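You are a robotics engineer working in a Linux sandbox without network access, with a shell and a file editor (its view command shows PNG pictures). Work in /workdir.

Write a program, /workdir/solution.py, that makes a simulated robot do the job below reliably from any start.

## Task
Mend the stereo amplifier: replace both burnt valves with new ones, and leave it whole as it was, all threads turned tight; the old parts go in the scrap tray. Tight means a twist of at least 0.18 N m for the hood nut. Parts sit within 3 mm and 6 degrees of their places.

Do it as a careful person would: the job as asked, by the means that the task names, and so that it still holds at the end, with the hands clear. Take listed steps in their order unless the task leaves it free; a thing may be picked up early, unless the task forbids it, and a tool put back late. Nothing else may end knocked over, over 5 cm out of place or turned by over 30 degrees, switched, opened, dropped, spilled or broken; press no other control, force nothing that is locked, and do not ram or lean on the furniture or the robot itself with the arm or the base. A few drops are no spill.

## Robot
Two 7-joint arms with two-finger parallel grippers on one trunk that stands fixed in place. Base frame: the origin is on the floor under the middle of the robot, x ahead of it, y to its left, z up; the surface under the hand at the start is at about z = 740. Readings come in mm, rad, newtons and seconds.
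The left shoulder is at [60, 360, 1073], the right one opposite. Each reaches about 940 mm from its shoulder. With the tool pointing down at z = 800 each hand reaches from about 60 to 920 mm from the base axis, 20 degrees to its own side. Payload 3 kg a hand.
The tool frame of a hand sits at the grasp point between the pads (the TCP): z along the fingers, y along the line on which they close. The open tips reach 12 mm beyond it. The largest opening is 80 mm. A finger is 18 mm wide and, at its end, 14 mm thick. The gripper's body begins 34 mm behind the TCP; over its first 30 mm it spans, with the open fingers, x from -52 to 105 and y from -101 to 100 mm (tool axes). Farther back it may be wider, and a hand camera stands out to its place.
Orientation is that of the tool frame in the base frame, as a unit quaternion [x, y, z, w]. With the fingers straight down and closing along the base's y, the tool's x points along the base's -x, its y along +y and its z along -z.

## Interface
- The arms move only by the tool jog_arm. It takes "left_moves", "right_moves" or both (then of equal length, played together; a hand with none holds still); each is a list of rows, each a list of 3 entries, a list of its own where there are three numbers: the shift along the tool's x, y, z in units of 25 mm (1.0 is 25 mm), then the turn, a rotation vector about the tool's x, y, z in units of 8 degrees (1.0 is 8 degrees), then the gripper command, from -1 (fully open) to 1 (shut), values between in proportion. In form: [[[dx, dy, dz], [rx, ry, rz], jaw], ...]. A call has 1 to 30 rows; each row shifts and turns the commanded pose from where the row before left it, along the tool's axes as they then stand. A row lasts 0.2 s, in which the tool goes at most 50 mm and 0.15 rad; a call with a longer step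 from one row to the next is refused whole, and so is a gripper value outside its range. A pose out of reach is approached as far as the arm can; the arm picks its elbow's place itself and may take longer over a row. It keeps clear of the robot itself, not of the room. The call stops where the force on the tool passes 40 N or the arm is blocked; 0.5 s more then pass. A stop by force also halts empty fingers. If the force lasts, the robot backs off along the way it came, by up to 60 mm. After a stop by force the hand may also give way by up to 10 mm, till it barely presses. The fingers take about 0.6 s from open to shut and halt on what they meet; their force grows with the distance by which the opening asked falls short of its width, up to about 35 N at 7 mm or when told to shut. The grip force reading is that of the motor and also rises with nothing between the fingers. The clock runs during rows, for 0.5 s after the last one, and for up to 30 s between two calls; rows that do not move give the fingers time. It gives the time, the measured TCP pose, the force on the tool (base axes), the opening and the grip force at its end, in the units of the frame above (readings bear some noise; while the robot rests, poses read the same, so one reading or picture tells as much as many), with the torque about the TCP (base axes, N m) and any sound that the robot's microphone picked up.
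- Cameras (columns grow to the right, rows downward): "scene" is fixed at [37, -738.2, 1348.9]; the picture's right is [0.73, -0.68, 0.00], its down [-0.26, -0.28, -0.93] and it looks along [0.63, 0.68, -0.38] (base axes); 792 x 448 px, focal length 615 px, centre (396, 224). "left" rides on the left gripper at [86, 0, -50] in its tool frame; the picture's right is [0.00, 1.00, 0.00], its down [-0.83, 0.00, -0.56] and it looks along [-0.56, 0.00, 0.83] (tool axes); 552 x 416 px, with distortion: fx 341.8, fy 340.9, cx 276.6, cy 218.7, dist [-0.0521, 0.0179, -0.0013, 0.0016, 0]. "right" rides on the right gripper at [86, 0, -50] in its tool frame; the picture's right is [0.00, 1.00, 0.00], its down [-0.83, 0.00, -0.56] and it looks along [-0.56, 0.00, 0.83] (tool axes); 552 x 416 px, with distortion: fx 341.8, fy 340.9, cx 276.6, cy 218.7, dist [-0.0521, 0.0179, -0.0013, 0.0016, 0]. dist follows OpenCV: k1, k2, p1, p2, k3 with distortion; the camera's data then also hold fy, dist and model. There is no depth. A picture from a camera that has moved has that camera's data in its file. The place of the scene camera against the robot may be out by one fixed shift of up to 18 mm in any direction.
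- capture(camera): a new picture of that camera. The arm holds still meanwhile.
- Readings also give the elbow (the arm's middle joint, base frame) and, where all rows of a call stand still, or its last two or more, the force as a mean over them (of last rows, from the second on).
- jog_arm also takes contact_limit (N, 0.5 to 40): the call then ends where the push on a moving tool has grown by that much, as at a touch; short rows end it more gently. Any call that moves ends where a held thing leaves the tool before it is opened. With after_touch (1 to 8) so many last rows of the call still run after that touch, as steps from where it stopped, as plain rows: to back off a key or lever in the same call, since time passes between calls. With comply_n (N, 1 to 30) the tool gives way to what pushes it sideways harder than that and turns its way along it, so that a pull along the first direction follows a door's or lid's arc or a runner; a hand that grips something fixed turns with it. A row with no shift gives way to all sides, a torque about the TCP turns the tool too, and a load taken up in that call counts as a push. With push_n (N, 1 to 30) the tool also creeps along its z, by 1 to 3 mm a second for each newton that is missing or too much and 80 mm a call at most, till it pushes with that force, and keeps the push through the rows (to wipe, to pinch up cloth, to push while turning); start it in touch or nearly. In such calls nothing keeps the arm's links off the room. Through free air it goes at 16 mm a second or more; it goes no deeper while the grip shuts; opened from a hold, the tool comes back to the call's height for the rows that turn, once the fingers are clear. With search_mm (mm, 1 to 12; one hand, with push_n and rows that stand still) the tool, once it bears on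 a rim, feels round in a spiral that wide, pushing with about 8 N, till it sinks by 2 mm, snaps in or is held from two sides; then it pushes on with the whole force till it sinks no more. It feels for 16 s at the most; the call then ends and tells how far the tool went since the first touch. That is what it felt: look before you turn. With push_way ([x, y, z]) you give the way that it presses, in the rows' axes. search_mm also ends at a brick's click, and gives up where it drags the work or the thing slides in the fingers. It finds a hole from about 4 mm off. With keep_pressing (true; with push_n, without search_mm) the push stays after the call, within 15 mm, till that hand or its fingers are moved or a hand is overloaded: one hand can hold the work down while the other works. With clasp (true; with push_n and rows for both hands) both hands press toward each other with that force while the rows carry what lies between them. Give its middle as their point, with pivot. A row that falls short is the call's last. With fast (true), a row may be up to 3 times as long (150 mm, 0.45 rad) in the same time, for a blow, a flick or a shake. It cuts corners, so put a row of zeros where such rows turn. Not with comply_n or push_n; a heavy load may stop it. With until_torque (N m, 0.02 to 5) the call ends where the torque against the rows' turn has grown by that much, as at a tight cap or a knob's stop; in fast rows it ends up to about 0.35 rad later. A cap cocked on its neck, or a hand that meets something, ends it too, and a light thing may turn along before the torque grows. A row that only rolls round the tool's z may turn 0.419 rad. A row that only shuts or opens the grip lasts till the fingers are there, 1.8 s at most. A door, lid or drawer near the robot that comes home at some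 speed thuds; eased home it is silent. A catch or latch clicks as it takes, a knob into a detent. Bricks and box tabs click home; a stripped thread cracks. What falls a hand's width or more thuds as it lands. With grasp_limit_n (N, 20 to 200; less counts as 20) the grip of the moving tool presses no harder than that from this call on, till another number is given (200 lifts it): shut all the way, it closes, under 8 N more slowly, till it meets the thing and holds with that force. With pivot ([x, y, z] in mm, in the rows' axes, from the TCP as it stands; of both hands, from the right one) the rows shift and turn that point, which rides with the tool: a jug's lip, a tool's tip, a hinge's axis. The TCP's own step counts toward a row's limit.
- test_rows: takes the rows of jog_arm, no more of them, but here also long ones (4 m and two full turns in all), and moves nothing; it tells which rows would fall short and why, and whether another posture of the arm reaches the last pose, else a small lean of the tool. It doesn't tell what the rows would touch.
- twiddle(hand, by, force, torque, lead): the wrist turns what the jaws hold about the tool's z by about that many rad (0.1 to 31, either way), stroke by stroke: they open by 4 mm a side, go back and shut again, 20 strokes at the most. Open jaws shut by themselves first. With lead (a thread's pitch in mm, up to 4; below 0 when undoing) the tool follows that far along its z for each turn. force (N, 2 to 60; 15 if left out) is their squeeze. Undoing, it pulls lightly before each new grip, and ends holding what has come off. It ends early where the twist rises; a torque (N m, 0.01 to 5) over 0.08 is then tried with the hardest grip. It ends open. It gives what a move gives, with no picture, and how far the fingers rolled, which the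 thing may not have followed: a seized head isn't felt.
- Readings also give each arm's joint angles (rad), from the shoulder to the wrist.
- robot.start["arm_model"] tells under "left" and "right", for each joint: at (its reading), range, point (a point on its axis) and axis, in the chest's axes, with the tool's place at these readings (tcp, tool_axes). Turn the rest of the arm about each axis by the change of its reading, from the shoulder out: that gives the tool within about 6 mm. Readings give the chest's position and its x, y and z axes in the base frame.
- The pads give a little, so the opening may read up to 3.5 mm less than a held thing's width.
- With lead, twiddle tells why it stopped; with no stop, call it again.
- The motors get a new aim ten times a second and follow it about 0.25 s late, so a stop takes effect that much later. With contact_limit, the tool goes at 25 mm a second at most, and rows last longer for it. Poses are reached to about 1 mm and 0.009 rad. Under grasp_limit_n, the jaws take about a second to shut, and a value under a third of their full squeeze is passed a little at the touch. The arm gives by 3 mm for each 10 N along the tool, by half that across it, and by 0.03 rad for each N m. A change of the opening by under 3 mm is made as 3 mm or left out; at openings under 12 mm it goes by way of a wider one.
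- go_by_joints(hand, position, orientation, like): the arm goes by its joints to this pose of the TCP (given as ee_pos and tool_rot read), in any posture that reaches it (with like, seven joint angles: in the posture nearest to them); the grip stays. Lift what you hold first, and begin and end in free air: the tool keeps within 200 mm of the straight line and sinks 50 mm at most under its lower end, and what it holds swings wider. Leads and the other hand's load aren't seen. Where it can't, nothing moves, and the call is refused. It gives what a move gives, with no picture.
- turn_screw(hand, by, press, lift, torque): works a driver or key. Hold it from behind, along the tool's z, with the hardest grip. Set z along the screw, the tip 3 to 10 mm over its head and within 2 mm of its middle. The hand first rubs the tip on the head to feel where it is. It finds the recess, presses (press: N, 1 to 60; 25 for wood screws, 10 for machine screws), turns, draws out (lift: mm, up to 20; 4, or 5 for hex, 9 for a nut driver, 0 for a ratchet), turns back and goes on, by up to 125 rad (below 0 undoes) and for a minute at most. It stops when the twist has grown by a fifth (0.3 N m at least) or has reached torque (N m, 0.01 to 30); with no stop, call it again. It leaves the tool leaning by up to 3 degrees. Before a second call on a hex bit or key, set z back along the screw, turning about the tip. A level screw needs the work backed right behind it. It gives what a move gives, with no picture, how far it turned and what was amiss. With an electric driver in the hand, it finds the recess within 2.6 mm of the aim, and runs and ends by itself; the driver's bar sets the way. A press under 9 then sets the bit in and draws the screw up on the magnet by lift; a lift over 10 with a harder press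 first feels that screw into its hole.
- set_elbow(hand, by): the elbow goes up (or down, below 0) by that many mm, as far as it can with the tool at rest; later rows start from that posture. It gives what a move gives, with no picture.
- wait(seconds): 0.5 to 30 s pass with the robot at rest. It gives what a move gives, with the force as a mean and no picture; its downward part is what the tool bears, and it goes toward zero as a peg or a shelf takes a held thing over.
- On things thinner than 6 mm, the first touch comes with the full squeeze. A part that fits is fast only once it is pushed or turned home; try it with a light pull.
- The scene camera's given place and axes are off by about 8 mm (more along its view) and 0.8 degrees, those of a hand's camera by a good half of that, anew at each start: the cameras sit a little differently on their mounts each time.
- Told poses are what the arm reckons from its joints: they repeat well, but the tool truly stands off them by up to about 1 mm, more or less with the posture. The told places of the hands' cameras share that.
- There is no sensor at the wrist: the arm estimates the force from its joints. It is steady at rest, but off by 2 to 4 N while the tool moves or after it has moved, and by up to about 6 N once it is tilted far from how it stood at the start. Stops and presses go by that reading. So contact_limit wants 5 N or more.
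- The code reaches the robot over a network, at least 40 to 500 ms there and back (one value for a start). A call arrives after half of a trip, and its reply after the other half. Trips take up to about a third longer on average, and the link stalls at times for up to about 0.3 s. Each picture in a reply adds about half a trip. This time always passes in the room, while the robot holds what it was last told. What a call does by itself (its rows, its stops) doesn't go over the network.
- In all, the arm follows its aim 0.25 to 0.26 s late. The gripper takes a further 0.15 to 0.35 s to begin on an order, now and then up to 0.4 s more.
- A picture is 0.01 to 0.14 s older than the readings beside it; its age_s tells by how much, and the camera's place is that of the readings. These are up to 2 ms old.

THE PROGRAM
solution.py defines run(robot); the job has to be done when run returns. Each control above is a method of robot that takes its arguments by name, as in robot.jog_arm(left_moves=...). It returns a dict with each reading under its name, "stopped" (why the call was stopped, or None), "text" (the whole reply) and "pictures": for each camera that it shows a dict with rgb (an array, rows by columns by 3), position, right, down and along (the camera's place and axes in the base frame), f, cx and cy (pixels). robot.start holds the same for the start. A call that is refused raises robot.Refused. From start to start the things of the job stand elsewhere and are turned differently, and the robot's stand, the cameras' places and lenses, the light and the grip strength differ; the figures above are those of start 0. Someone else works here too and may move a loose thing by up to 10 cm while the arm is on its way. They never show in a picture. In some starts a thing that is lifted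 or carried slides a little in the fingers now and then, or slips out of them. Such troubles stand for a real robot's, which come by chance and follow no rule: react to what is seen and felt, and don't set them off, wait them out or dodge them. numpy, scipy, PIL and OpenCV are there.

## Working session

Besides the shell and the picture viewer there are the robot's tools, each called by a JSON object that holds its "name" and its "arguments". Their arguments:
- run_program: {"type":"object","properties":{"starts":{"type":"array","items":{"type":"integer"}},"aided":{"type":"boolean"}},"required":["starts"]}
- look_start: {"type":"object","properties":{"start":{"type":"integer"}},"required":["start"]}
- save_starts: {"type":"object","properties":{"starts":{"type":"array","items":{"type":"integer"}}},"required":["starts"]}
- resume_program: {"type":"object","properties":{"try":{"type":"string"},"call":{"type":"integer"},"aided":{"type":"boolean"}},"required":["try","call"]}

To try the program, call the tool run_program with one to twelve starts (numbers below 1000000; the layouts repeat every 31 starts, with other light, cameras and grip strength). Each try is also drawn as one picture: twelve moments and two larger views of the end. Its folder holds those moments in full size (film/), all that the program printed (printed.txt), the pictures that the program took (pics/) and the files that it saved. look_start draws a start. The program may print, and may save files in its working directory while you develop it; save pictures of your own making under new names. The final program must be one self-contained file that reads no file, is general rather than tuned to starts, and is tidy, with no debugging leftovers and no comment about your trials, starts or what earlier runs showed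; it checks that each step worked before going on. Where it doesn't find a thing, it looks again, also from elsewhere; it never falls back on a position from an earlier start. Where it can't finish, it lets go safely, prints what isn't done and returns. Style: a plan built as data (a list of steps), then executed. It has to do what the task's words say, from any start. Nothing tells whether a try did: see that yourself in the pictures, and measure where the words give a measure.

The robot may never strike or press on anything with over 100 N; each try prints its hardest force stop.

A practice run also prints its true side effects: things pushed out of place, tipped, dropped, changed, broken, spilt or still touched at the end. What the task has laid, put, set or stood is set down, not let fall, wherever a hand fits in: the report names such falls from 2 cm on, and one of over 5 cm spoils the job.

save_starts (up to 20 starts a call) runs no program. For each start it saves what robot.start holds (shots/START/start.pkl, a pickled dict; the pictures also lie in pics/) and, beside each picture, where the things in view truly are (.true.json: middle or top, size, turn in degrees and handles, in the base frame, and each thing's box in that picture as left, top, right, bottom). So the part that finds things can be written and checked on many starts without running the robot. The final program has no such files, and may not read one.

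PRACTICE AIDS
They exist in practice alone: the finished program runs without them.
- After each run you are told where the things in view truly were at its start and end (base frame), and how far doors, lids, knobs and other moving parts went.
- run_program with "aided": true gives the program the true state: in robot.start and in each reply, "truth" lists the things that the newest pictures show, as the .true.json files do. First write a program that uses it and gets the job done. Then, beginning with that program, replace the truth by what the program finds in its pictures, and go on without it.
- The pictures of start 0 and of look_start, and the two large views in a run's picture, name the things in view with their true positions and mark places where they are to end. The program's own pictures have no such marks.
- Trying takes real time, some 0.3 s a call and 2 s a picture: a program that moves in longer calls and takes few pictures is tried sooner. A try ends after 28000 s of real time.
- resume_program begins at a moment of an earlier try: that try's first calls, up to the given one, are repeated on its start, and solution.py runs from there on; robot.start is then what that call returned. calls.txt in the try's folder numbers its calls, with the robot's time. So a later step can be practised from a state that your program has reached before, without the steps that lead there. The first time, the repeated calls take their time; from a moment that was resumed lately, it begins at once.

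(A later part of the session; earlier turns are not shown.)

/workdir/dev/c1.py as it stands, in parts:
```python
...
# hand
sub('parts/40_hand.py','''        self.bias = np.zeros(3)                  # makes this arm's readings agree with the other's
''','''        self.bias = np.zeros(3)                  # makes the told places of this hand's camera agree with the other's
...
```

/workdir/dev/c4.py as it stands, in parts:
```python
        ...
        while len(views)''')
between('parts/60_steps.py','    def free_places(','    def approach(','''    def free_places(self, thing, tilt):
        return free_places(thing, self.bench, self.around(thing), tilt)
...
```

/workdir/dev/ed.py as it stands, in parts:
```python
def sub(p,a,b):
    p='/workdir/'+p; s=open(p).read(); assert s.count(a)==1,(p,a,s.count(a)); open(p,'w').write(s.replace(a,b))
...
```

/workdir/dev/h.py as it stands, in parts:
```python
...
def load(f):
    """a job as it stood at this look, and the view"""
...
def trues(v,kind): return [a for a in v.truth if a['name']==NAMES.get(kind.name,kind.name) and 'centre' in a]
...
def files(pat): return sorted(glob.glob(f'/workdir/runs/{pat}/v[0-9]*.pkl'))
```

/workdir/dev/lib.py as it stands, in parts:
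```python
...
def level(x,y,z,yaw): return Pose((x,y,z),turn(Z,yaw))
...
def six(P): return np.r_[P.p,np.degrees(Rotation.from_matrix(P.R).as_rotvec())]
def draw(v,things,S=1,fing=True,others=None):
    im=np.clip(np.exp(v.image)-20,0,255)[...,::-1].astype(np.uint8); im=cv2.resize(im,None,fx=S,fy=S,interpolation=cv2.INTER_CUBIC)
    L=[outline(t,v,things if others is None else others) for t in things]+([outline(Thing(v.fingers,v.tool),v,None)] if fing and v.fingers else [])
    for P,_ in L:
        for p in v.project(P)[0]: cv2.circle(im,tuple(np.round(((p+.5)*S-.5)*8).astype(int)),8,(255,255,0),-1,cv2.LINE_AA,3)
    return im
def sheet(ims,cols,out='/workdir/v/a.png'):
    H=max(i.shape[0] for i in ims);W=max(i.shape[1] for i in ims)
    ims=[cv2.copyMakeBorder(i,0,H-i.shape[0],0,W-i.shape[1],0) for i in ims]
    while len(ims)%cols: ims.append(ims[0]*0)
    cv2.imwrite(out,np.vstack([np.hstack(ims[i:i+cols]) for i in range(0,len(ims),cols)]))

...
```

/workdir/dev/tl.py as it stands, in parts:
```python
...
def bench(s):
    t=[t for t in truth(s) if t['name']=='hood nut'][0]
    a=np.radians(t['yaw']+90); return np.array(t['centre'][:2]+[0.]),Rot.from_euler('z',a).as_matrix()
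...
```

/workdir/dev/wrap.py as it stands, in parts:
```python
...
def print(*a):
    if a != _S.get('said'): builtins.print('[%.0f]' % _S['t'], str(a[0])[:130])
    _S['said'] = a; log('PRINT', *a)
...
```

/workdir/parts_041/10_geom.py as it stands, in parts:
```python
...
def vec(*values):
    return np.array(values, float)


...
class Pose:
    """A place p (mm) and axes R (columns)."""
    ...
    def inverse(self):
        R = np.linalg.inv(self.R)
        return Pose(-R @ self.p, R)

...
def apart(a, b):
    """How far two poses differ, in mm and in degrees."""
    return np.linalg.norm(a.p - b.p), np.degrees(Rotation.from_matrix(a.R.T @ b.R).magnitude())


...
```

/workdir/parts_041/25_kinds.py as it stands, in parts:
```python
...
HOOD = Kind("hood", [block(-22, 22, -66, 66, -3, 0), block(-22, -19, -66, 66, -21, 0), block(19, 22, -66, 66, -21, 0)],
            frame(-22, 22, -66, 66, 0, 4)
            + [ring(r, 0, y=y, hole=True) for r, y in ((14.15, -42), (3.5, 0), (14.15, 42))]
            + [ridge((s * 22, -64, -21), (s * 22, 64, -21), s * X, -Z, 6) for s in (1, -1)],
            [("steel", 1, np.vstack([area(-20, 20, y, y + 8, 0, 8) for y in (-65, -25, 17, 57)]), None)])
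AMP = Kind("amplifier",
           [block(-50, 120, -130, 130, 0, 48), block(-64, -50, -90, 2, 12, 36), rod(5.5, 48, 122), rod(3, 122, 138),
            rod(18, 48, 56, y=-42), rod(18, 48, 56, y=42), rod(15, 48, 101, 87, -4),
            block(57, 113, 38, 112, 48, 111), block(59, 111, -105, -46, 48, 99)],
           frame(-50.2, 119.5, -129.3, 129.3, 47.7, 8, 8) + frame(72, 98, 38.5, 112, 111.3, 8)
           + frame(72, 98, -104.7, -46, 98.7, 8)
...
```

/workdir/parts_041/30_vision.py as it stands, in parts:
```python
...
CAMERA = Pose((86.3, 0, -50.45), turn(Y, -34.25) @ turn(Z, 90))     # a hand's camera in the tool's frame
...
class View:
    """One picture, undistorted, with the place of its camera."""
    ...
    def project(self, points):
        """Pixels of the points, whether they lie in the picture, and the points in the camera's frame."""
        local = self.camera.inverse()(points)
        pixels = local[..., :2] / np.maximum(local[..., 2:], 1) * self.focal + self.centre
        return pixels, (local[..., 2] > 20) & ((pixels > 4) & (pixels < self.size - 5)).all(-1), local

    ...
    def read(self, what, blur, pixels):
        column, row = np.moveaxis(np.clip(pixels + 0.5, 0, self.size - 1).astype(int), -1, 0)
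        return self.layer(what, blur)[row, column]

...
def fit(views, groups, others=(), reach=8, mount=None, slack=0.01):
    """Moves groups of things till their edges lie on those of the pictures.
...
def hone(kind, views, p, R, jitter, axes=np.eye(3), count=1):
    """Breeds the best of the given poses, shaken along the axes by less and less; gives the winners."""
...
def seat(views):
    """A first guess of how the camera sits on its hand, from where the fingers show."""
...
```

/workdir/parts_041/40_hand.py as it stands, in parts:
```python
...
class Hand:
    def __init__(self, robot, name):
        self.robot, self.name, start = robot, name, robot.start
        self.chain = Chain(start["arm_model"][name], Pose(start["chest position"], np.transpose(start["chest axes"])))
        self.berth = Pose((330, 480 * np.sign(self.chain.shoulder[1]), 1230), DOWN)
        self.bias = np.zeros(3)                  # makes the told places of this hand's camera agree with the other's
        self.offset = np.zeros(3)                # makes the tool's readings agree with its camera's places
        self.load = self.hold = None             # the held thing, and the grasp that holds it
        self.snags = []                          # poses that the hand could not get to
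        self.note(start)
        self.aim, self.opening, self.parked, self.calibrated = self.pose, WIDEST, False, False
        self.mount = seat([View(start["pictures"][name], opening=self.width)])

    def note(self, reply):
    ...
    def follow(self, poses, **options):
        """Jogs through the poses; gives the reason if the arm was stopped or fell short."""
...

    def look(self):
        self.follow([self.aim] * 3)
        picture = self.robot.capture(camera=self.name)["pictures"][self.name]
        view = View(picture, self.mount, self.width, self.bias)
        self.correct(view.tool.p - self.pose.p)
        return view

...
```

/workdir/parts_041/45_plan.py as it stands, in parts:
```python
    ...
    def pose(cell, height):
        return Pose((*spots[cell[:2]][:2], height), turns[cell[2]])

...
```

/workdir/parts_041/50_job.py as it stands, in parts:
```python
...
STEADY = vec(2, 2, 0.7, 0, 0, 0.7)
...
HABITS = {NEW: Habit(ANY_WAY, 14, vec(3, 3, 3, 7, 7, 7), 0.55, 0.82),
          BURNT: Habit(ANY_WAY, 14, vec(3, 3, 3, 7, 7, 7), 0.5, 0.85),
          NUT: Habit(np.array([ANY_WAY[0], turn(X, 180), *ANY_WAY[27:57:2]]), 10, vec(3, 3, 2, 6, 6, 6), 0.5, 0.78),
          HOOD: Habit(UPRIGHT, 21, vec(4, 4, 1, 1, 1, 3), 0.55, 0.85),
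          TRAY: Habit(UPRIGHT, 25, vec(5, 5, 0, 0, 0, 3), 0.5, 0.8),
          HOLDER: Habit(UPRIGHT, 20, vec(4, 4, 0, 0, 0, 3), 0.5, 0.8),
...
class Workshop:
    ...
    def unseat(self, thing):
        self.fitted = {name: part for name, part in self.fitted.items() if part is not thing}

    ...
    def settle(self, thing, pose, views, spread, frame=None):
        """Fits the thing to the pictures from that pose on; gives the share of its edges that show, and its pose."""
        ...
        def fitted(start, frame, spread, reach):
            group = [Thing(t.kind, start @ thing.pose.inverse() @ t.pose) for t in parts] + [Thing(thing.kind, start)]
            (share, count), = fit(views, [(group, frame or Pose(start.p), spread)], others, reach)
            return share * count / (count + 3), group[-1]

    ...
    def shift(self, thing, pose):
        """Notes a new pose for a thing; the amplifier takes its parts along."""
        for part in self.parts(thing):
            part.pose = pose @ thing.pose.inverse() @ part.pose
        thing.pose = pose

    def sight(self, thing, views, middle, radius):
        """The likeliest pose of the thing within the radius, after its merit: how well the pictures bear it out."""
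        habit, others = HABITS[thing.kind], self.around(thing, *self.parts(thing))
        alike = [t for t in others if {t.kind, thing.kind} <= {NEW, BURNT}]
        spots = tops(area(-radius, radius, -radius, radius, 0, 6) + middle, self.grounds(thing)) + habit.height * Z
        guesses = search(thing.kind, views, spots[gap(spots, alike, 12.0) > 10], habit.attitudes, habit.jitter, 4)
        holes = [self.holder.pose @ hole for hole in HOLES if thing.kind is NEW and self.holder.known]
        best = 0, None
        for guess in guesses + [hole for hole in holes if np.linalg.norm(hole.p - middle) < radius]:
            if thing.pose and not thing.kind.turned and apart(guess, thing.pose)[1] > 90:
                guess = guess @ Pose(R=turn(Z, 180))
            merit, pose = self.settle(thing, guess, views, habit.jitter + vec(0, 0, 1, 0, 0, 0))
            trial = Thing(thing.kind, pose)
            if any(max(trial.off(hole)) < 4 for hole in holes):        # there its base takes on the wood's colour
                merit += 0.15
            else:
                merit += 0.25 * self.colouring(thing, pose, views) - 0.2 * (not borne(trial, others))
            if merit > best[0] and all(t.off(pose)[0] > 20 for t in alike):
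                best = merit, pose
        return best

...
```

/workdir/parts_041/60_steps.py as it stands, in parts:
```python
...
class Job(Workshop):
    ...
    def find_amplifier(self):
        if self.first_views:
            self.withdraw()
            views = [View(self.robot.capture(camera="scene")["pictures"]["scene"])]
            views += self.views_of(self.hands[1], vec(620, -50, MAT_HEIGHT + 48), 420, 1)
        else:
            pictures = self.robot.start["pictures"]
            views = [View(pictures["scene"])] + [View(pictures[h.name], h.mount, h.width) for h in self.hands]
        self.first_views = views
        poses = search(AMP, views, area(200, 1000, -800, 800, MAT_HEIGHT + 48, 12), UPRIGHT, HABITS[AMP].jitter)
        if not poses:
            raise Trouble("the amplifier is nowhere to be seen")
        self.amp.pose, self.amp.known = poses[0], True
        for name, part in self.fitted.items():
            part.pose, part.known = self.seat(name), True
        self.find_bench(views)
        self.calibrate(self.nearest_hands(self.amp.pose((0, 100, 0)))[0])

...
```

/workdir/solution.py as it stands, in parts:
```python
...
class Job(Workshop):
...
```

```bash
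cd /workdir && cp solution_041.py solution.py; cat dev/h.py dev/lib.py | head -80; cat dev/ed.py
```

```text
exec(open('/workdir/dev/lib.py').read())
NAMES = {'amplifier': 'stereo amplifier', 'nut': 'hood nut', 'hood': 'valve hood', 'tray': 'scrap tray', 'holder': 'valve holder', 'bench': 'kit board'}
MID = {'amplifier': (28, 0, 69), 'hood': (0, 0, -10.5), 'tray': (0, 0, 17.5), 'holder': (0, 0, 10), 'bench': (0, 0, -4)}
class H0:
    load=None
def ortho(R): return Rotation.from_matrix(R).as_matrix()
def load(f):
    """a job as it stood at this look, and the view"""
    d=pickle.load(open(f,'rb')); pic=dict(d['pic']); pic['rgb']=cv2.imdecode(pic['rgb'],1)
    v=View(pic,Pose(*d['mount']),d['width'],d['bias']); v.truth=d['truth']; v.name=f[-22:-4]
    J=Job.__new__(Job); global Hand
    keep=Hand; Hand=lambda *a:H0(); Job.__init__(J,None); Hand=keep
    for t,(n,k,p) in zip(J.things,d['state']):
        t.pose=p and Pose(p[0],ortho(p[1])); t.known=k
    J.fitted={k:J.things[i] for k,i in d['fitted'].items()}
    J.hand=J.hands[d['hand']=='right']; J.hand.load=d['load'] and J.things[d['load']]; J.hand.pose=v.tool
    return J,v
def trues(v,kind): return [a for a in v.truth if a['name']==NAMES.get(kind.name,kind.name) and 'centre' in a]
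def tilt(t): return angle_between(t.pose.axis,Z)
def err(t,v):
    c=trues(v,t.kind)
    if not c or t.pose is None: return vec(99,99,99),99
    p=t.pose(MID.get(t.kind.name,(0,0,0))); a=min(c,key=lambda a:np.linalg.norm(p-a['centre']))
    return p-a['centre'],tilt(t)-a['tilt']
def label(kind,a,views,others):
    c=vec(*a['centre']); R=np.array([turn(Z,d)@turn(Y,a['tilt']) for d in range(0,360,3)])
    e,col=rate(kind,np.tile(c,(len(R),1)),R,views,2); t=Thing(kind,Pose(c,R[(e+.3*col).argmax()]))
    s=fit(views,[([t],Pose(c),vec(1,1,.7,.7,.7,2))],others,4)[0]; return t,s
def files(pat): return sorted(glob.glob(f'/workdir/runs/{pat}/v[0-9]*.pkl'))
import glob,pickle,time,json,sys,os
for f in sorted(glob.glob('/workdir/parts/*.py')): exec(compile(open(f).read().replace('        self.low = (self.solids','        self.groups = list(edges); self.low = (self.solids'),f,'exec'))
np.set_printoptions(precision=2, suppress=True, linewidth=170)
def angle_between(a,b): return np.degrees(np.arccos(np.clip(np.dot(unit(a), unit(b)), -1, 1)))
def level(x,y,z,yaw): return Pose((x,y,z),turn(Z,yaw))
def along(p,axis): return swung(Pose(),p,unit(axis))
def loadv(f,mount=Pose()):
    d=pickle.load(open(f,'rb')); p=d['pic']; r=d['read']
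    h=min(('left','right'),key=lambda h:np.linalg.norm(np.array(r.get(h+'_ee_pos',(1e4,0,0)))-p['position']))
    v=View(p,mount,r.get(h+'_width',80.0)); v.truth=r.get('truth'); v.name=f; return v
def truths(s):
    T={}
    for c in ('scene','left','right'):
        for t in json.load(open(f'/workdir/shots/{s%31}/pics/000_{c}.true.json'))['things']: T[(t['name'],tuple(t.get('centre',t.get('top'))))]=t
    return list(T.values())
def trueamp(s):
    t=[t for t in truths(s) if t['name']=='hood nut'][0]; return level(*t['centre'][:2],748,t['yaw']+90)
def world(s):
    A=trueamp(s); T=lambda k,*p:Thing(k,A@Pose(p))
    return dict(amp=T(AMP,0,0,0),hood=T(HOOD,0,0,125),nut=T(NUT,0,0,133),b0=T(BURNT,0,-42,86),b1=T(BURNT,0,42,86),bench=T(BENCH,55,0,0),wall=T(SIDE_WALL,55,0,0),back=T(BACK,55,0,0),tray=T(TRAY,25,-280,0),holder=T(HOLDER,15,260,0))
def six(P): return np.r_[P.p,np.degrees(Rotation.from_matrix(P.R).as_rotvec())]
def draw(v,things,S=1,fing=True,others=None):
    im=np.clip(np.exp(v.image)-20,0,255)[...,::-1].astype(np.uint8); im=cv2.resize(im,None,fx=S,fy=S,interpolation=cv2.INTER_CUBIC)
    L=[outline(t,v,things if others is None else others) for t in things]+([outline(Thing(v.fingers,v.tool),v,None)] if fing and v.fingers else [])
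    for P,_ in L:
        for p in v.project(P)[0]: cv2.circle(im,tuple(np.round(((p+.5)*S-.5)*8).astype(int)),8,(255,255,0),-1,cv2.LINE_AA,3)
    return im
def sheet(ims,cols,out='/workdir/v/a.png'):
    H=max(i.shape[0] for i in ims);W=max(i.shape[1] for i in ims)
    ims=[cv2.copyMakeBorder(i,0,H-i.shape[0],0,W-i.shape[1],0) for i in ims]
    while len(ims)%cols: ims.append(ims[0]*0)
    cv2.imwrite(out,np.vstack([np.hstack(ims[i:i+cols]) for i in range(0,len(ims),cols)]))

SETS=[(14,31,'r'),(14,31,'l'),(14,32,'r'),(14,32,'l'),(14,49,'r')]+[(15,s,h) for s in(39,45,60,58) for h in 'rl']
def views(r,s,h,mount=Pose()): return [loadv(f,mount) for f in sorted(glob.glob(f'/workdir/runs/{r:03d}_start{s}/{h}[0-9]*.pkl'),key=lambda f:(len(f),f))]
def calibrated():
    C=pickle.load(open('/workdir/v/cal.pkl','rb')); out={}
    for k in SETS:
        V=views(*k)
        for v,(p,R,sl) in zip(V,C[k]): v.mount=Pose(p,R); v.slack=sl
        out[k]=V
    return out
def groupfit(name,data,reach=8,ringy=True):
    """data: list of (view, thing, others); fits a displacement for each edge group"""
    n=len(data[0][1].kind.groups)
    for g in range(n):
        Js,Os,Ss=[],[],[]
        for v,t,others in data:
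            E=t.kind.groups[g]; k=Kind('g',t.kind.solids,[E],turned=t.kind.turned)
            P,T=outline(Thing(k,t.pose),v,others)
            if not len(P): continue
def sub(p,a,b):
    p='/workdir/'+p; s=open(p).read(); assert s.count(a)==1,(p,a,s.count(a)); open(p,'w').write(s.replace(a,b))
def between(p,a,b,new):
    p='/workdir/'+p; s=open(p).read(); assert s.count(a)==1,(p,a,s.count(a)); i=s.index(a); j=s.index(b,i+1) if b else len(s); open(p,'w').write(s[:i]+new+s[j:])
```

```bash
cd /workdir && export OMP_NUM_THREADS=1 && cat > dev/c9.py <<'E'
exec(open('/workdir/dev/h.py').read())
r='046_start987654'
S=pickle.load(open(f'/workdir/runs/{r}/start.pkl','rb'))
for h in ('left','right'):
    p=S['pictures'][h]; told=Pose(p['position'],np.transpose([p['right'],p['down'],p['along']]))
    tool=Pose(S[h+'_ee_pos'],Rotation.from_quat(S[h+'_tool_rot']).as_matrix())
    print(h,'camera in tool',(tool.inverse()@told).p,'f',p['f'],p['fy'],p['dist'],'w',S[h+'_width'],'seat',seat([View(p,opening=S[h+'_width'])]).p)
L=[load(f) for f in files(r)[:3]]; J=L[0][0]; V=[v for _,v in L]
print('start mount',six(V[0].mount),'widths',[pickle.load(open(f,'rb'))['width'] for f in files(r)[:3]])
J.shift(J.amp,level(704,2,748,0)); G=[J.amp,*J.fitted.values()]
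import builtins
for v in V: v.mount=Pose((1,0,-13))
keep=[v.fingers for v in V]
o=outline
def outline(t,v,others):
    P,T=o(t,v,others)
    return (P[:0],T[:0]) if t.kind.name=='gripper' else (P,T)
for reach in (12,8,4): print(fit(V,[(G,J.amp.pose,np.zeros(6))],[],reach,vec(5,5,5,1,1,1),0.01),six(V[0].mount))
outline=o
ims=[draw(v,G,2)[400:832,150:950] for v in V[:2]]
for v in V: v.mount=Pose((1.4,-.2,-11),Rotation.from_rotvec(np.radians((-.2,0,-.4))).as_matrix())
ims+=[draw(v,[],2)[400:832,150:950] for v in V[:2]]
sheet(ims,2)
E
python dev/c9.py; grep -h "calibrated left" runs/03[79]_*/log.txt runs/04[04]_*/log.txt | sed -e 's/.*True//; s/bias.*ERR/ERR/; s/(true.*//' | tr -s ' ' | paste - - 
```

```text
left camera in tool [ 83.3   -0.83 -45.9 ] f 341.8 340.9 [-0.05  0.02 -0.    0.    0.  ] w 80.0 seat [  2.    0.  -11.3]
right camera in tool [ 86.6   -0.03 -51.1 ] f 341.8 340.9 [-0.05  0.02 -0.    0.    0.  ] w 80.0 seat [ 0.6  0.7 -3.9]
start mount [  2.    0.  -11.3   0.    0.    0. ] widths [50.0, 50.0, 50.0]
[(np.float64(0.7069486105234526), np.int64(1034)), (np.float32(0.0), np.int64(0))] [  1.68  -1.17 -19.    -0.3    0.05  -0.53]
[(np.float64(0.7044277320161534), np.int64(1035)), (np.float32(0.0), np.int64(0))] [  1.68  -1.1  -18.97  -0.29   0.05  -0.54]
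[(np.float64(0.7083427687198067), np.int64(1035)), (np.float32(0.0), np.int64(0))] [  1.64  -1.04 -18.95  -0.27   0.05  -0.53]
 [-3.6 1. -3.3] [-0.2 -0.2 0.5] ERR [-0.7 1.4 -0.1] 	 [ 2.5 -0.2 4.3] [-0.4 0.2 0. ] ERR [0.5 0.2 0.6] 
 [-0.1 2.7 0.4] [-0.2 0.1 0.3] ERR [-1.6 0.3 0.3] 	 [ 0.4 -4.5 1.4] [0.6 0.1 0.3] ERR [-1.1 0.8 0.3] 
 [ 2.1 -0.3 7.2] [ 0. 0.7 -0.6] ERR [ 0.3 -0.3 0.6] 	 [1.6 4. 7.5] [ 0.1 -0.3 -0.2] ERR [1.4 1.6 0.5] 
 [1.1 1.4 2.5] [-0.2 0.3 0. ] ERR [ 1.1 -0.6 -0.1] 	 [ 1.5 -1.8 -5.5] [ 0. -0.5 0.1] ERR [-0.3 0.2 -0. ] 
 [ 1.8 -0.3 -9.6] [ 0.1 -0.2 -0.6] ERR [-0.8 -0.8 0.8] 	 [-2.3 2.2 -1.1] [ 0.4 0.1 -0.1] ERR [-1.1 0.1 0.7] 
 [-1.1 -3.7 1.8] [ 0.3 0.1 -0.4] ERR [-0.2 1.4 0.3] 	 [ 4.2 -0.2 1.7] [ 0.2 -0.3 -0.6] ERR [-1. -0.5 0.4] 
 [-2.5 1.8 -3.6] [ 0.6 -0.3 -0.4] ERR [ 0.1 -0.1 0.5] 	 [0.7 5.7 0.1] [-0.3 -0. -0.6] ERR [ 0.9 -0.2 0.3] 
 [-1.7 -3. -0.8] [ 0.3 -0.1 0.2] ERR [ 0.8 1.6 -0.1] 	 [ -3.8 1.7 -10.7] [ 0.3 -0.3 -0.1] ERR [1.2 0.5 0.4] 
 [ 1.8 1.3 -1.9] [0.2 0.1 0.3] ERR [ 0. 0.6 -0.3] 	 [-1.2 1.5 7.6] [-0.5 0.3 0.2] ERR [ 0.5 -1.4 0.6] 
 [ 0.4 -1.1 4. ] [0.3 0.1 0. ] ERR [-0.7 1.5 0.1] 	 [ 1.3 -2.9 -0.4] [-0.1 -0.1 -0.3] ERR [-1.4 -0.8 0.4] 
 [ 4.3 3.4 -1.5] [ 0.1 -0.3 -0.2] ERR [0.7 1.1 0.2] 	 [1.3 0.1 1. ] [-0.3 -0.3 -0.2] ERR [-0.8 0.3 0.6] 
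 [ 0. 0.5 -4.1] [ 0.3 0.7 -0.6] ERR [-1. 1. 0.3] 	 [ 2. 3.6 -6.7] [-0.5 0. 0.5] ERR [-0.3 -0.3 1.1] 
 [ 3.5 -1.3 -2.1] [ 0.5 -0.3 0.2] ERR [-2. 0.8 0. ] 	 [-0.8 1.2 0.3] [-0.3 -0.1 0.2] ERR [0.8 1. 0.4] 
 [-1.4 0.6 -3.5] [ 0.2 0.1 -0.1] ERR [0.3 0.1 1.1] 	 [-1.2 1.4 6.5] [ 0.5 0. -0.2] ERR [1.2 0.6 1.2] 
 [-3.4 0.3 4.5] [ 0.1 -0.3 0.2] ERR [ 1.2 -0.5 0.6] 	 [-0.6 1.3 -5.5] [-0.7 -0.1 0. ] ERR [-0.5 1.1 1.2] 
 [4.8 2.2 1.6] [ 0.2 -0. -0.3] ERR [-0.3 1.7 0.5] 	 [ 0.6 -4.8 2.7] [ 0.1 -0.1 -0.2] ERR [-1.3 0.4 0. ] 
 [-1.3 -3.6 -1.2] [-0.1 -0.1 0. ] ERR [-0.9 -0.6 0.5] 	
```

View /workdir/v/a.png

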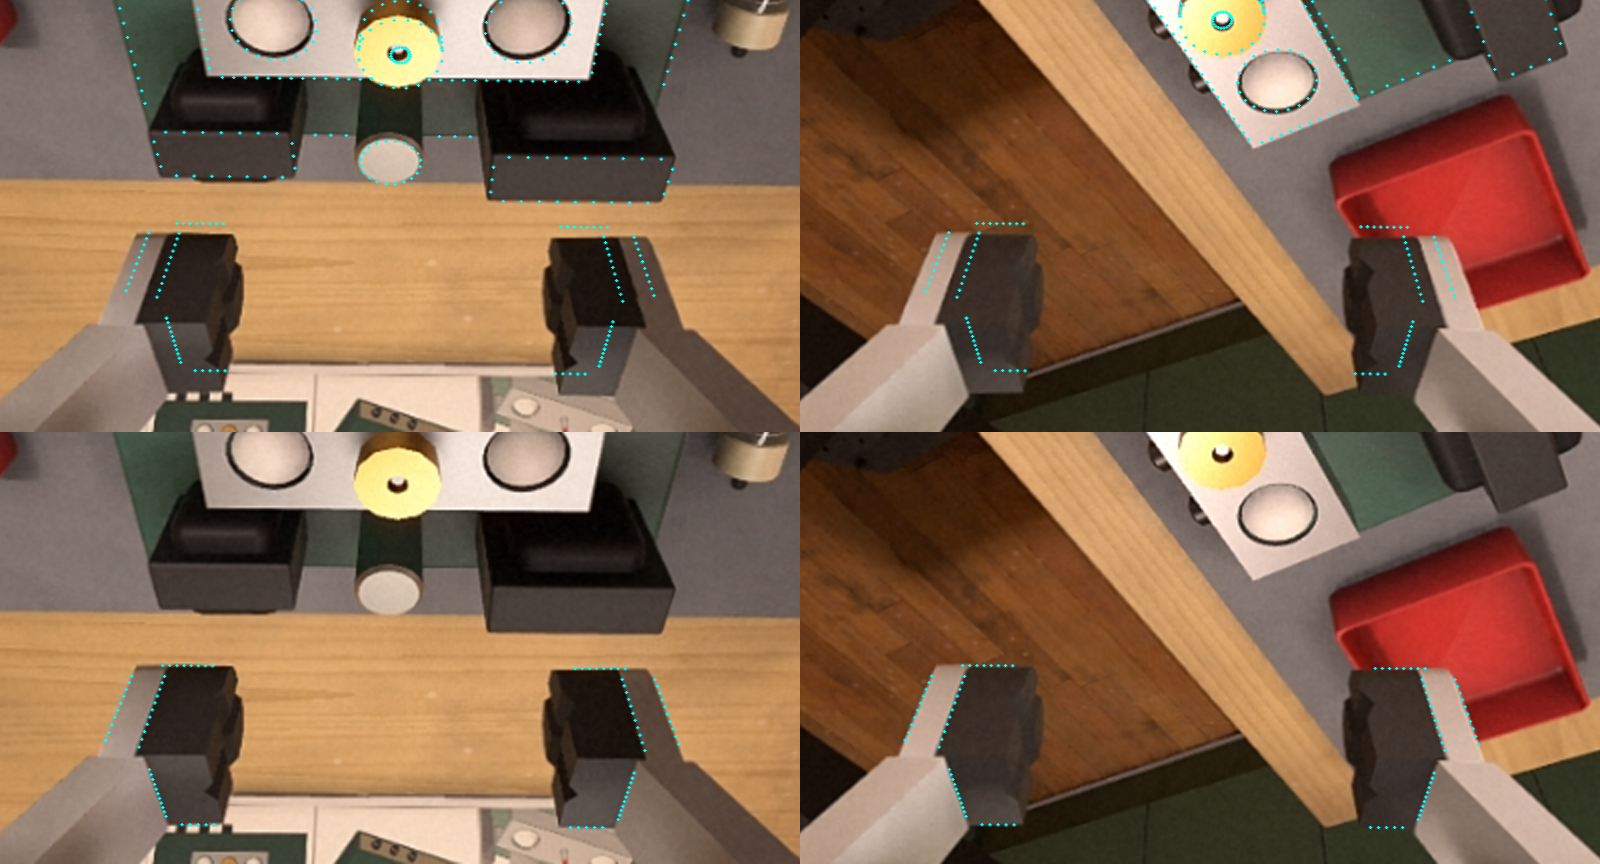

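```bash
cd /workdir && export OMP_NUM_THREADS=1 && cat > dev/c10.py <<'E'
exec(open('/workdir/dev/lib.py').read())
rows=[]
for f in sorted(glob.glob('/workdir/runs/*/start.pkl'))+sorted(glob.glob('/workdir/shots/*/start.pkl')):
    try: S=pickle.load(open(f,'rb'))
    except Exception: continue
    for h in ('left','right'):
        try: p=S['pictures'][h]
        except Exception: continue
        told=Pose(p['position'],np.transpose([p['right'],p['down'],p['along']]))
        tool=Pose(S[h+'_ee_pos'],Rotation.from_quat(S[h+'_tool_rot']).as_matrix())
        c=tool.inverse()@told; rows.append((f.split('/')[-2],h,c.p-CAMERA.p,apart(Pose(R=Rotation.from_matrix(c.R).as_matrix()),Pose(R=CAMERA.R))[1]))
D=np.array([r[2] for r in rows]); n=np.linalg.norm(D,axis=1)
print(len(D),'starts',len({r[0].split('start')[-1] for r in rows}),'median',np.median(D,0),'std',D.std(0),'pcts',np.percentile(n,[50,90,99]),'max angle',max(r[3] for r in rows))
for i in np.argsort(-n)[:14]: print(rows[i])
E
python dev/c10.py; grep -n "CAMERA" parts/*.py; python3 - <<'E'
import pickle,glob,numpy as np
S=pickle.load(open('/workdir/runs/046_start987654/start.pkl','rb'))
print([k for k in S]); print(S['text'][:100]); print({k:v for k,v in S['pictures']['left'].items() if k!='rgb'})
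E
```

```text
270 starts 106 median [-0.1  -0.1  -0.55] std [0.77 0.67 0.48] pcts [1.11 1.63 2.33] max angle 0.2795080804891736
('046_start987654', 'left', array([-3.  , -0.83,  4.55]), np.float64(0.11163741543047123))
('9', 'right', array([-1.7 ,  0.3 ,  2.85]), np.float64(0.11207746479162489))
('021_start9', 'right', array([-1.7 ,  0.3 ,  2.85]), np.float64(0.11207746479162489))
('029_start140', 'left', array([-1.6 , -0.73, -0.65]), np.float64(0.14055556228064123))
('029_start154', 'left', array([-0.9 ,  1.5 , -0.65]), np.float64(0.11357917212033651))
('026_start109', 'left', array([-1.3 ,  1.1 , -0.75]), np.float64(0.08177199383486819))
('015_start45', 'left', array([-0.2 ,  1.64, -0.71]), np.float64(0.13076107634305917))
('029_start137', 'left', array([-0.7 ,  1.5 , -0.65]), np.float64(0.09498026628159065))
('025_start24', 'left', array([-1.6 , -0.4 , -0.65]), np.float64(0.09945156240565219))
('021_start24', 'left', array([-1.6 , -0.4 , -0.65]), np.float64(0.09945156240565219))
('24', 'left', array([-1.6 , -0.4 , -0.65]), np.float64(0.09945156240565219))
('12', 'left', array([-0.7 , -1.43, -0.75]), np.float64(0.03733339525096696))
('034_start170', 'left', array([-1.1 ,  1.23, -0.55]), np.float64(0.08611947272567728))
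('026_start106', 'left', array([-0.  ,  1.67, -0.45]), np.float64(0.12838092501324108))
parts/30_vision.py:5:CAMERA = Pose((86.3, 0, -50.45), turn(Y, -34.25) @ turn(Z, 90))     # a hand's camera in the tool's frame
parts/30_vision.py:36:        return (self.told @ CAMERA.inverse()).shifted(self.slack)
parts/45_plan.py:122:    sight = gap(placed(line(CAMERA.p, 0.2 * CAMERA.p, 6), poses), things, 13.0).min(1)
parts/50_job.py:138:        poses = [Pose(point - R @ CAMERA(distance * unit(vec(0, -0.12, 1))), R) for R in attitudes]
parts/50_job.py:141:        views, eyes = [], placed(CAMERA.p[None], poses)[:, 0]
['stopped', 'text', 'time_s', 'left_ee_pos', 'left_tool_rot', 'left_ft_force', 'left_wrist_torque', 'left_width', 'left_gripper_force', 'left_joint angles', 'left_elbow', 'right_ee_pos', 'right_tool_rot', 'right_ft_force', 'right_wrist_torque', 'right_width', 'right_gripper_force', 'right_joint angles', 'right_elbow', 'chest position', 'chest axes', 'truth', 'pictures', 'arm_model']
time_s: 0.0
left_ee_pos: [459.9, 237.6, 1167.1]
left_tool_rot: [-0.001, 1.0, -0.001, 0.0]
left_ft_fo
{'position': array([ 376.6,  236.7, 1213. ]), 'right': array([-0.0024,  1.    , -0.0022]), 'down': array([0.8277, 0.0031, 0.5612]), 'along': array([ 5.613e-01, -5.000e-04, -8.277e-01]), 'f': 341.8, 'cx': 276.6, 'cy': 218.7, 'fy': 340.9, 'dist': array([-0.0521,  0.0179, -0.0013,  0.0016,  0.    ]), 'model': 'radial', 'age_s': 0.029}
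```

```bash
cd /workdir && export OMP_NUM_THREADS=1 && python - <<'E'
exec(open('dev/ed.py').read())
sub('parts/40_hand.py','''        self.mount = seat([View(start["pictures"][name], opening=self.width)])
''','''        ahead = (self.pose @ CAMERA).inverse()(start["pictures"][name]["position"])[2]
        self.ahead = ahead if abs(ahead) > 1.5 else 0.0        # how far the camera's told place lies ahead of CAMERA
        self.mount = Pose()
        self.mount = seat([self.view(start["pictures"][name])])
''')
sub('parts/40_hand.py','''    def look(self):
        self.follow([self.aim] * 3)
        picture = self.robot.capture(camera=self.name)["pictures"][self.name]
        view = View(picture, self.mount, self.width, self.bias)
''','''    def view(self, picture):
        place = picture["position"] - self.ahead * np.array(picture["along"])
        return View({**picture, "position": place}, self.mount, self.width, self.bias)

    def look(self):
        self.follow([self.aim] * 3)
        view = self.view(self.robot.capture(camera=self.name)["pictures"][self.name])
''')
sub('parts/60_steps.py','[View(pictures[h.name], h.mount, h.width) for h in self.hands]','[hand.view(pictures[hand.name]) for hand in self.hands]')
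sub('parts/50_job.py','''        best = 0, None
        for guess in guesses + [hole for hole in holes if np.linalg.norm(hole.p - middle) < radius]:
''','''        seats = [self.seat("hood")] if thing is self.hood else holes
        best = 0, None
        for guess in guesses + [pose for pose in seats if np.linalg.norm((pose.p - middle)[:2]) < radius]:
''')
E
cat > dev/c11.py <<'E'
exec(open('/workdir/dev/h.py').read())
class R0: pass
for r in ('046_start987654','021_start9','044_start324'):
    rob=R0(); rob.start=pickle.load(open(f'/workdir/runs/{r}/start.pkl','rb'))
    H=[Hand(rob,h) for h in ('left','right')]; print(r,[(round(h.ahead,2),h.mount.p) for h in H])
    if r[:3]=='046': A=H[0].ahead
r='046_start987654'
L=[load(f) for f in files(r)[:3]]; J=L[0][0]; V=[v for _,v in L]
for v in V: v.told=v.told@Pose((0,0,-A))
m=seat(V)
for v in V: v.mount=v.mount@m
J.shift(J.amp,hone(AMP,V,J.amp.pose.p[None],J.amp.pose.R[None],HABITS[AMP].jitter)[0]); G=[J.amp,*J.fitted.values()]
for reach in (8,4): s=fit(V,[(G,J.amp.pose,vec(10,10,5,0,0,4))],[],reach,vec(2,2,2,.6,.6,.6),.5)
print(s,six(V[0].mount),'amp error',J.amp.pose.p-(704,2,748)); M=V[0].mount
for f in files(r):
    d=pickle.load(open(f,'rb'))
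    if d['hand']!='left' or int(f[-7:-4])<6: continue
    K,v=load(f); v.told=v.told@Pose((0,0,-A)); v.mount=M
    for t in K.things:
        if t.pose and t is not K.amp and t not in K.fitted.values(): t.known=False
    K.shift(K.amp,J.amp.pose)
    if np.linalg.norm(v.tool.p[:2]-(704,2))<130:
        sc,p=K.settle(K.amp,K.amp.pose,[v],STEADY); print(f[-7:-4],'%.2f'%sc,p.p-(704,2,748))
print('hood at its seat / not there')
for r in ('044_start324','044_start327','040_start231'):
    on,off=[],[]
    for f in files(r)[::2]:
        K,v=load(f)
        if not K.amp.pose or not K.bench.known or K.hand.load or not v.project(K.seat('hood').p[None])[1][0]: continue
        a=trues(v,HOOD); there='hood' in K.fitted or bool(a and a[0]['centre'][2]>855)
        K.unseat(K.hood); K.hood.known=False; K.hood.pose=K.seat('hood')
        m,p=K.sight(K.hood,[v],K.seat('hood').p*(1,1,0)+768*Z,60)
        (on if there else off).append(round(float(m),2))
    print(r,'on',on,'off',off)
E
timeout 280 python dev/c11.py
```

```text
046_start987654 [(np.float64(5.45), array([  2. ,   0. , -11.3])), (0.0, array([ 0.6,  0.7, -3.9]))]
021_start9 [(0.0, array([ 4.7, -1.3,  2. ])), (np.float64(3.31), array([ -0.7,   0. , -10.7]))]
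044_start324 [(0.0, array([ 0.7, -5.3,  2.7])), (0.0, array([ 3.3,  2. , -4. ]))]
[(np.float64(0.93336181640625), np.int64(1035)), (np.float64(0.9672593858506945), np.int64(270))] [  1.42  -0.26 -11.    -0.19   0.04  -0.43] amp error [-0.91 -1.11 -0.3 ]
016 0.86 [-0.73 -1.46 -0.27]
038 0.82 [-0.67 -1.16  1.02]
041 0.89 [-0.58 -2.24 -0.51]
042 0.94 [-0.78 -1.26  0.19]
044 0.80 [-0.41 -1.04  0.96]
045 0.70 [-0.41  4.24  1.27]
047 0.55 [-0.42 -1.48 -0.4 ]
048 0.73 [-1.77 -0.16  1.87]
hood at its seat / not there
044_start324 on [1.21, 1.15, 0.96, 1.08, 1.08, 1.09, 1.14] off [0.74, 0.4, 0.67, 0.52]
044_start327 on [1.2, 1.15, 1.12, 0.97, 1.11, 1.08, 1.07, 1.18, 1.08] off [0.65, 0.34, 0.66]
040_start231 on [1.18, 1.14, 0.96, 1.13, 1.11, 1.12, 1.18] off [0.64, 0.3, 0.6, 0.72, 0.21]
```

```bash
cd /workdir && export OMP_NUM_THREADS=1 && python - <<'E'
exec(open('dev/ed.py').read())
sub('parts/40_hand.py','''        self.mount = Pose()
        self.mount = seat([self.view''','''        self.mount = seat([self.view''')
sub('parts/40_hand.py','''        self.bias = np.zeros(3)                  # makes the told''','''        self.mount = Pose()                      # where the camera truly sits, from its usual place on the hand
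        self.bias = np.zeros(3)                  # makes the told''')
E
sh dev/mk.sh final && awk 'length>120' solution.py | wc -l; grep -c "open(\|pickle\|truth" solution.py; diff solution_041.py solution.py; cp solution.py solution_047.py; python - <<'E'
import pickle
exec(open('/workdir/solution.py').read())
class R0: pass
r=R0(); r.start=pickle.load(open('/workdir/runs/046_start987654/start.pkl','rb'))
J=Job(r); print([(h.ahead,h.mount.p) for h in J.hands], J.hands[0].view(r.start['pictures']['left']).tool.p-J.hands[0].pose.p)
print([n%31 for n in (3101,6211,15503,31015,62019,93024,155027,310030,620018,930011)])
E
```

```text
1721 solution.py
0
0
616a617
>         self.mount = Pose()                      # where the camera truly sits, from its usual place on the hand
623c624,626
<         self.mount = seat([View(start["pictures"][name], opening=self.width)])
---
>         ahead = (self.pose @ CAMERA).inverse()(start["pictures"][name]["position"])[2]
>         self.ahead = ahead if abs(ahead) > 1.5 else 0.0        # how far the camera's told place lies ahead of CAMERA
>         self.mount = seat([self.view(start["pictures"][name])])
692a696,699
>     def view(self, picture):
>         place = picture["position"] - self.ahead * np.array(picture["along"])
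>         return View({**picture, "position": place}, self.mount, self.width, self.bias)
> 
695,696c702
<         picture = self.robot.capture(camera=self.name)["pictures"][self.name]
<         view = View(picture, self.mount, self.width, self.bias)
---
>         view = self.view(self.robot.capture(camera=self.name)["pictures"][self.name])
1219a1226
>         seats = [self.seat("hood")] if thing is self.hood else holes
1221c1228
<         for guess in guesses + [hole for hole in holes if np.linalg.norm(hole.p - middle) < radius]:
---
>         for guess in guesses + [pose for pose in seats if np.linalg.norm((pose.p - middle)[:2]) < radius]:
1537c1544
<             views = [View(pictures["scene"])] + [View(pictures[h.name], h.mount, h.width) for h in self.hands]
---
>             views = [View(pictures["scene"])] + [hand.view(pictures[hand.name]) for hand in self.hands]
[(np.float64(5.449853222277625), array([  2. ,   0. , -11.3])), (0.0, array([ 0.6,  0.7, -3.9]))] [-0.14717923 -0.80929315 -0.20829802]
[1, 11, 3, 15, 19, 24, 27, 30, 18, 11]
```

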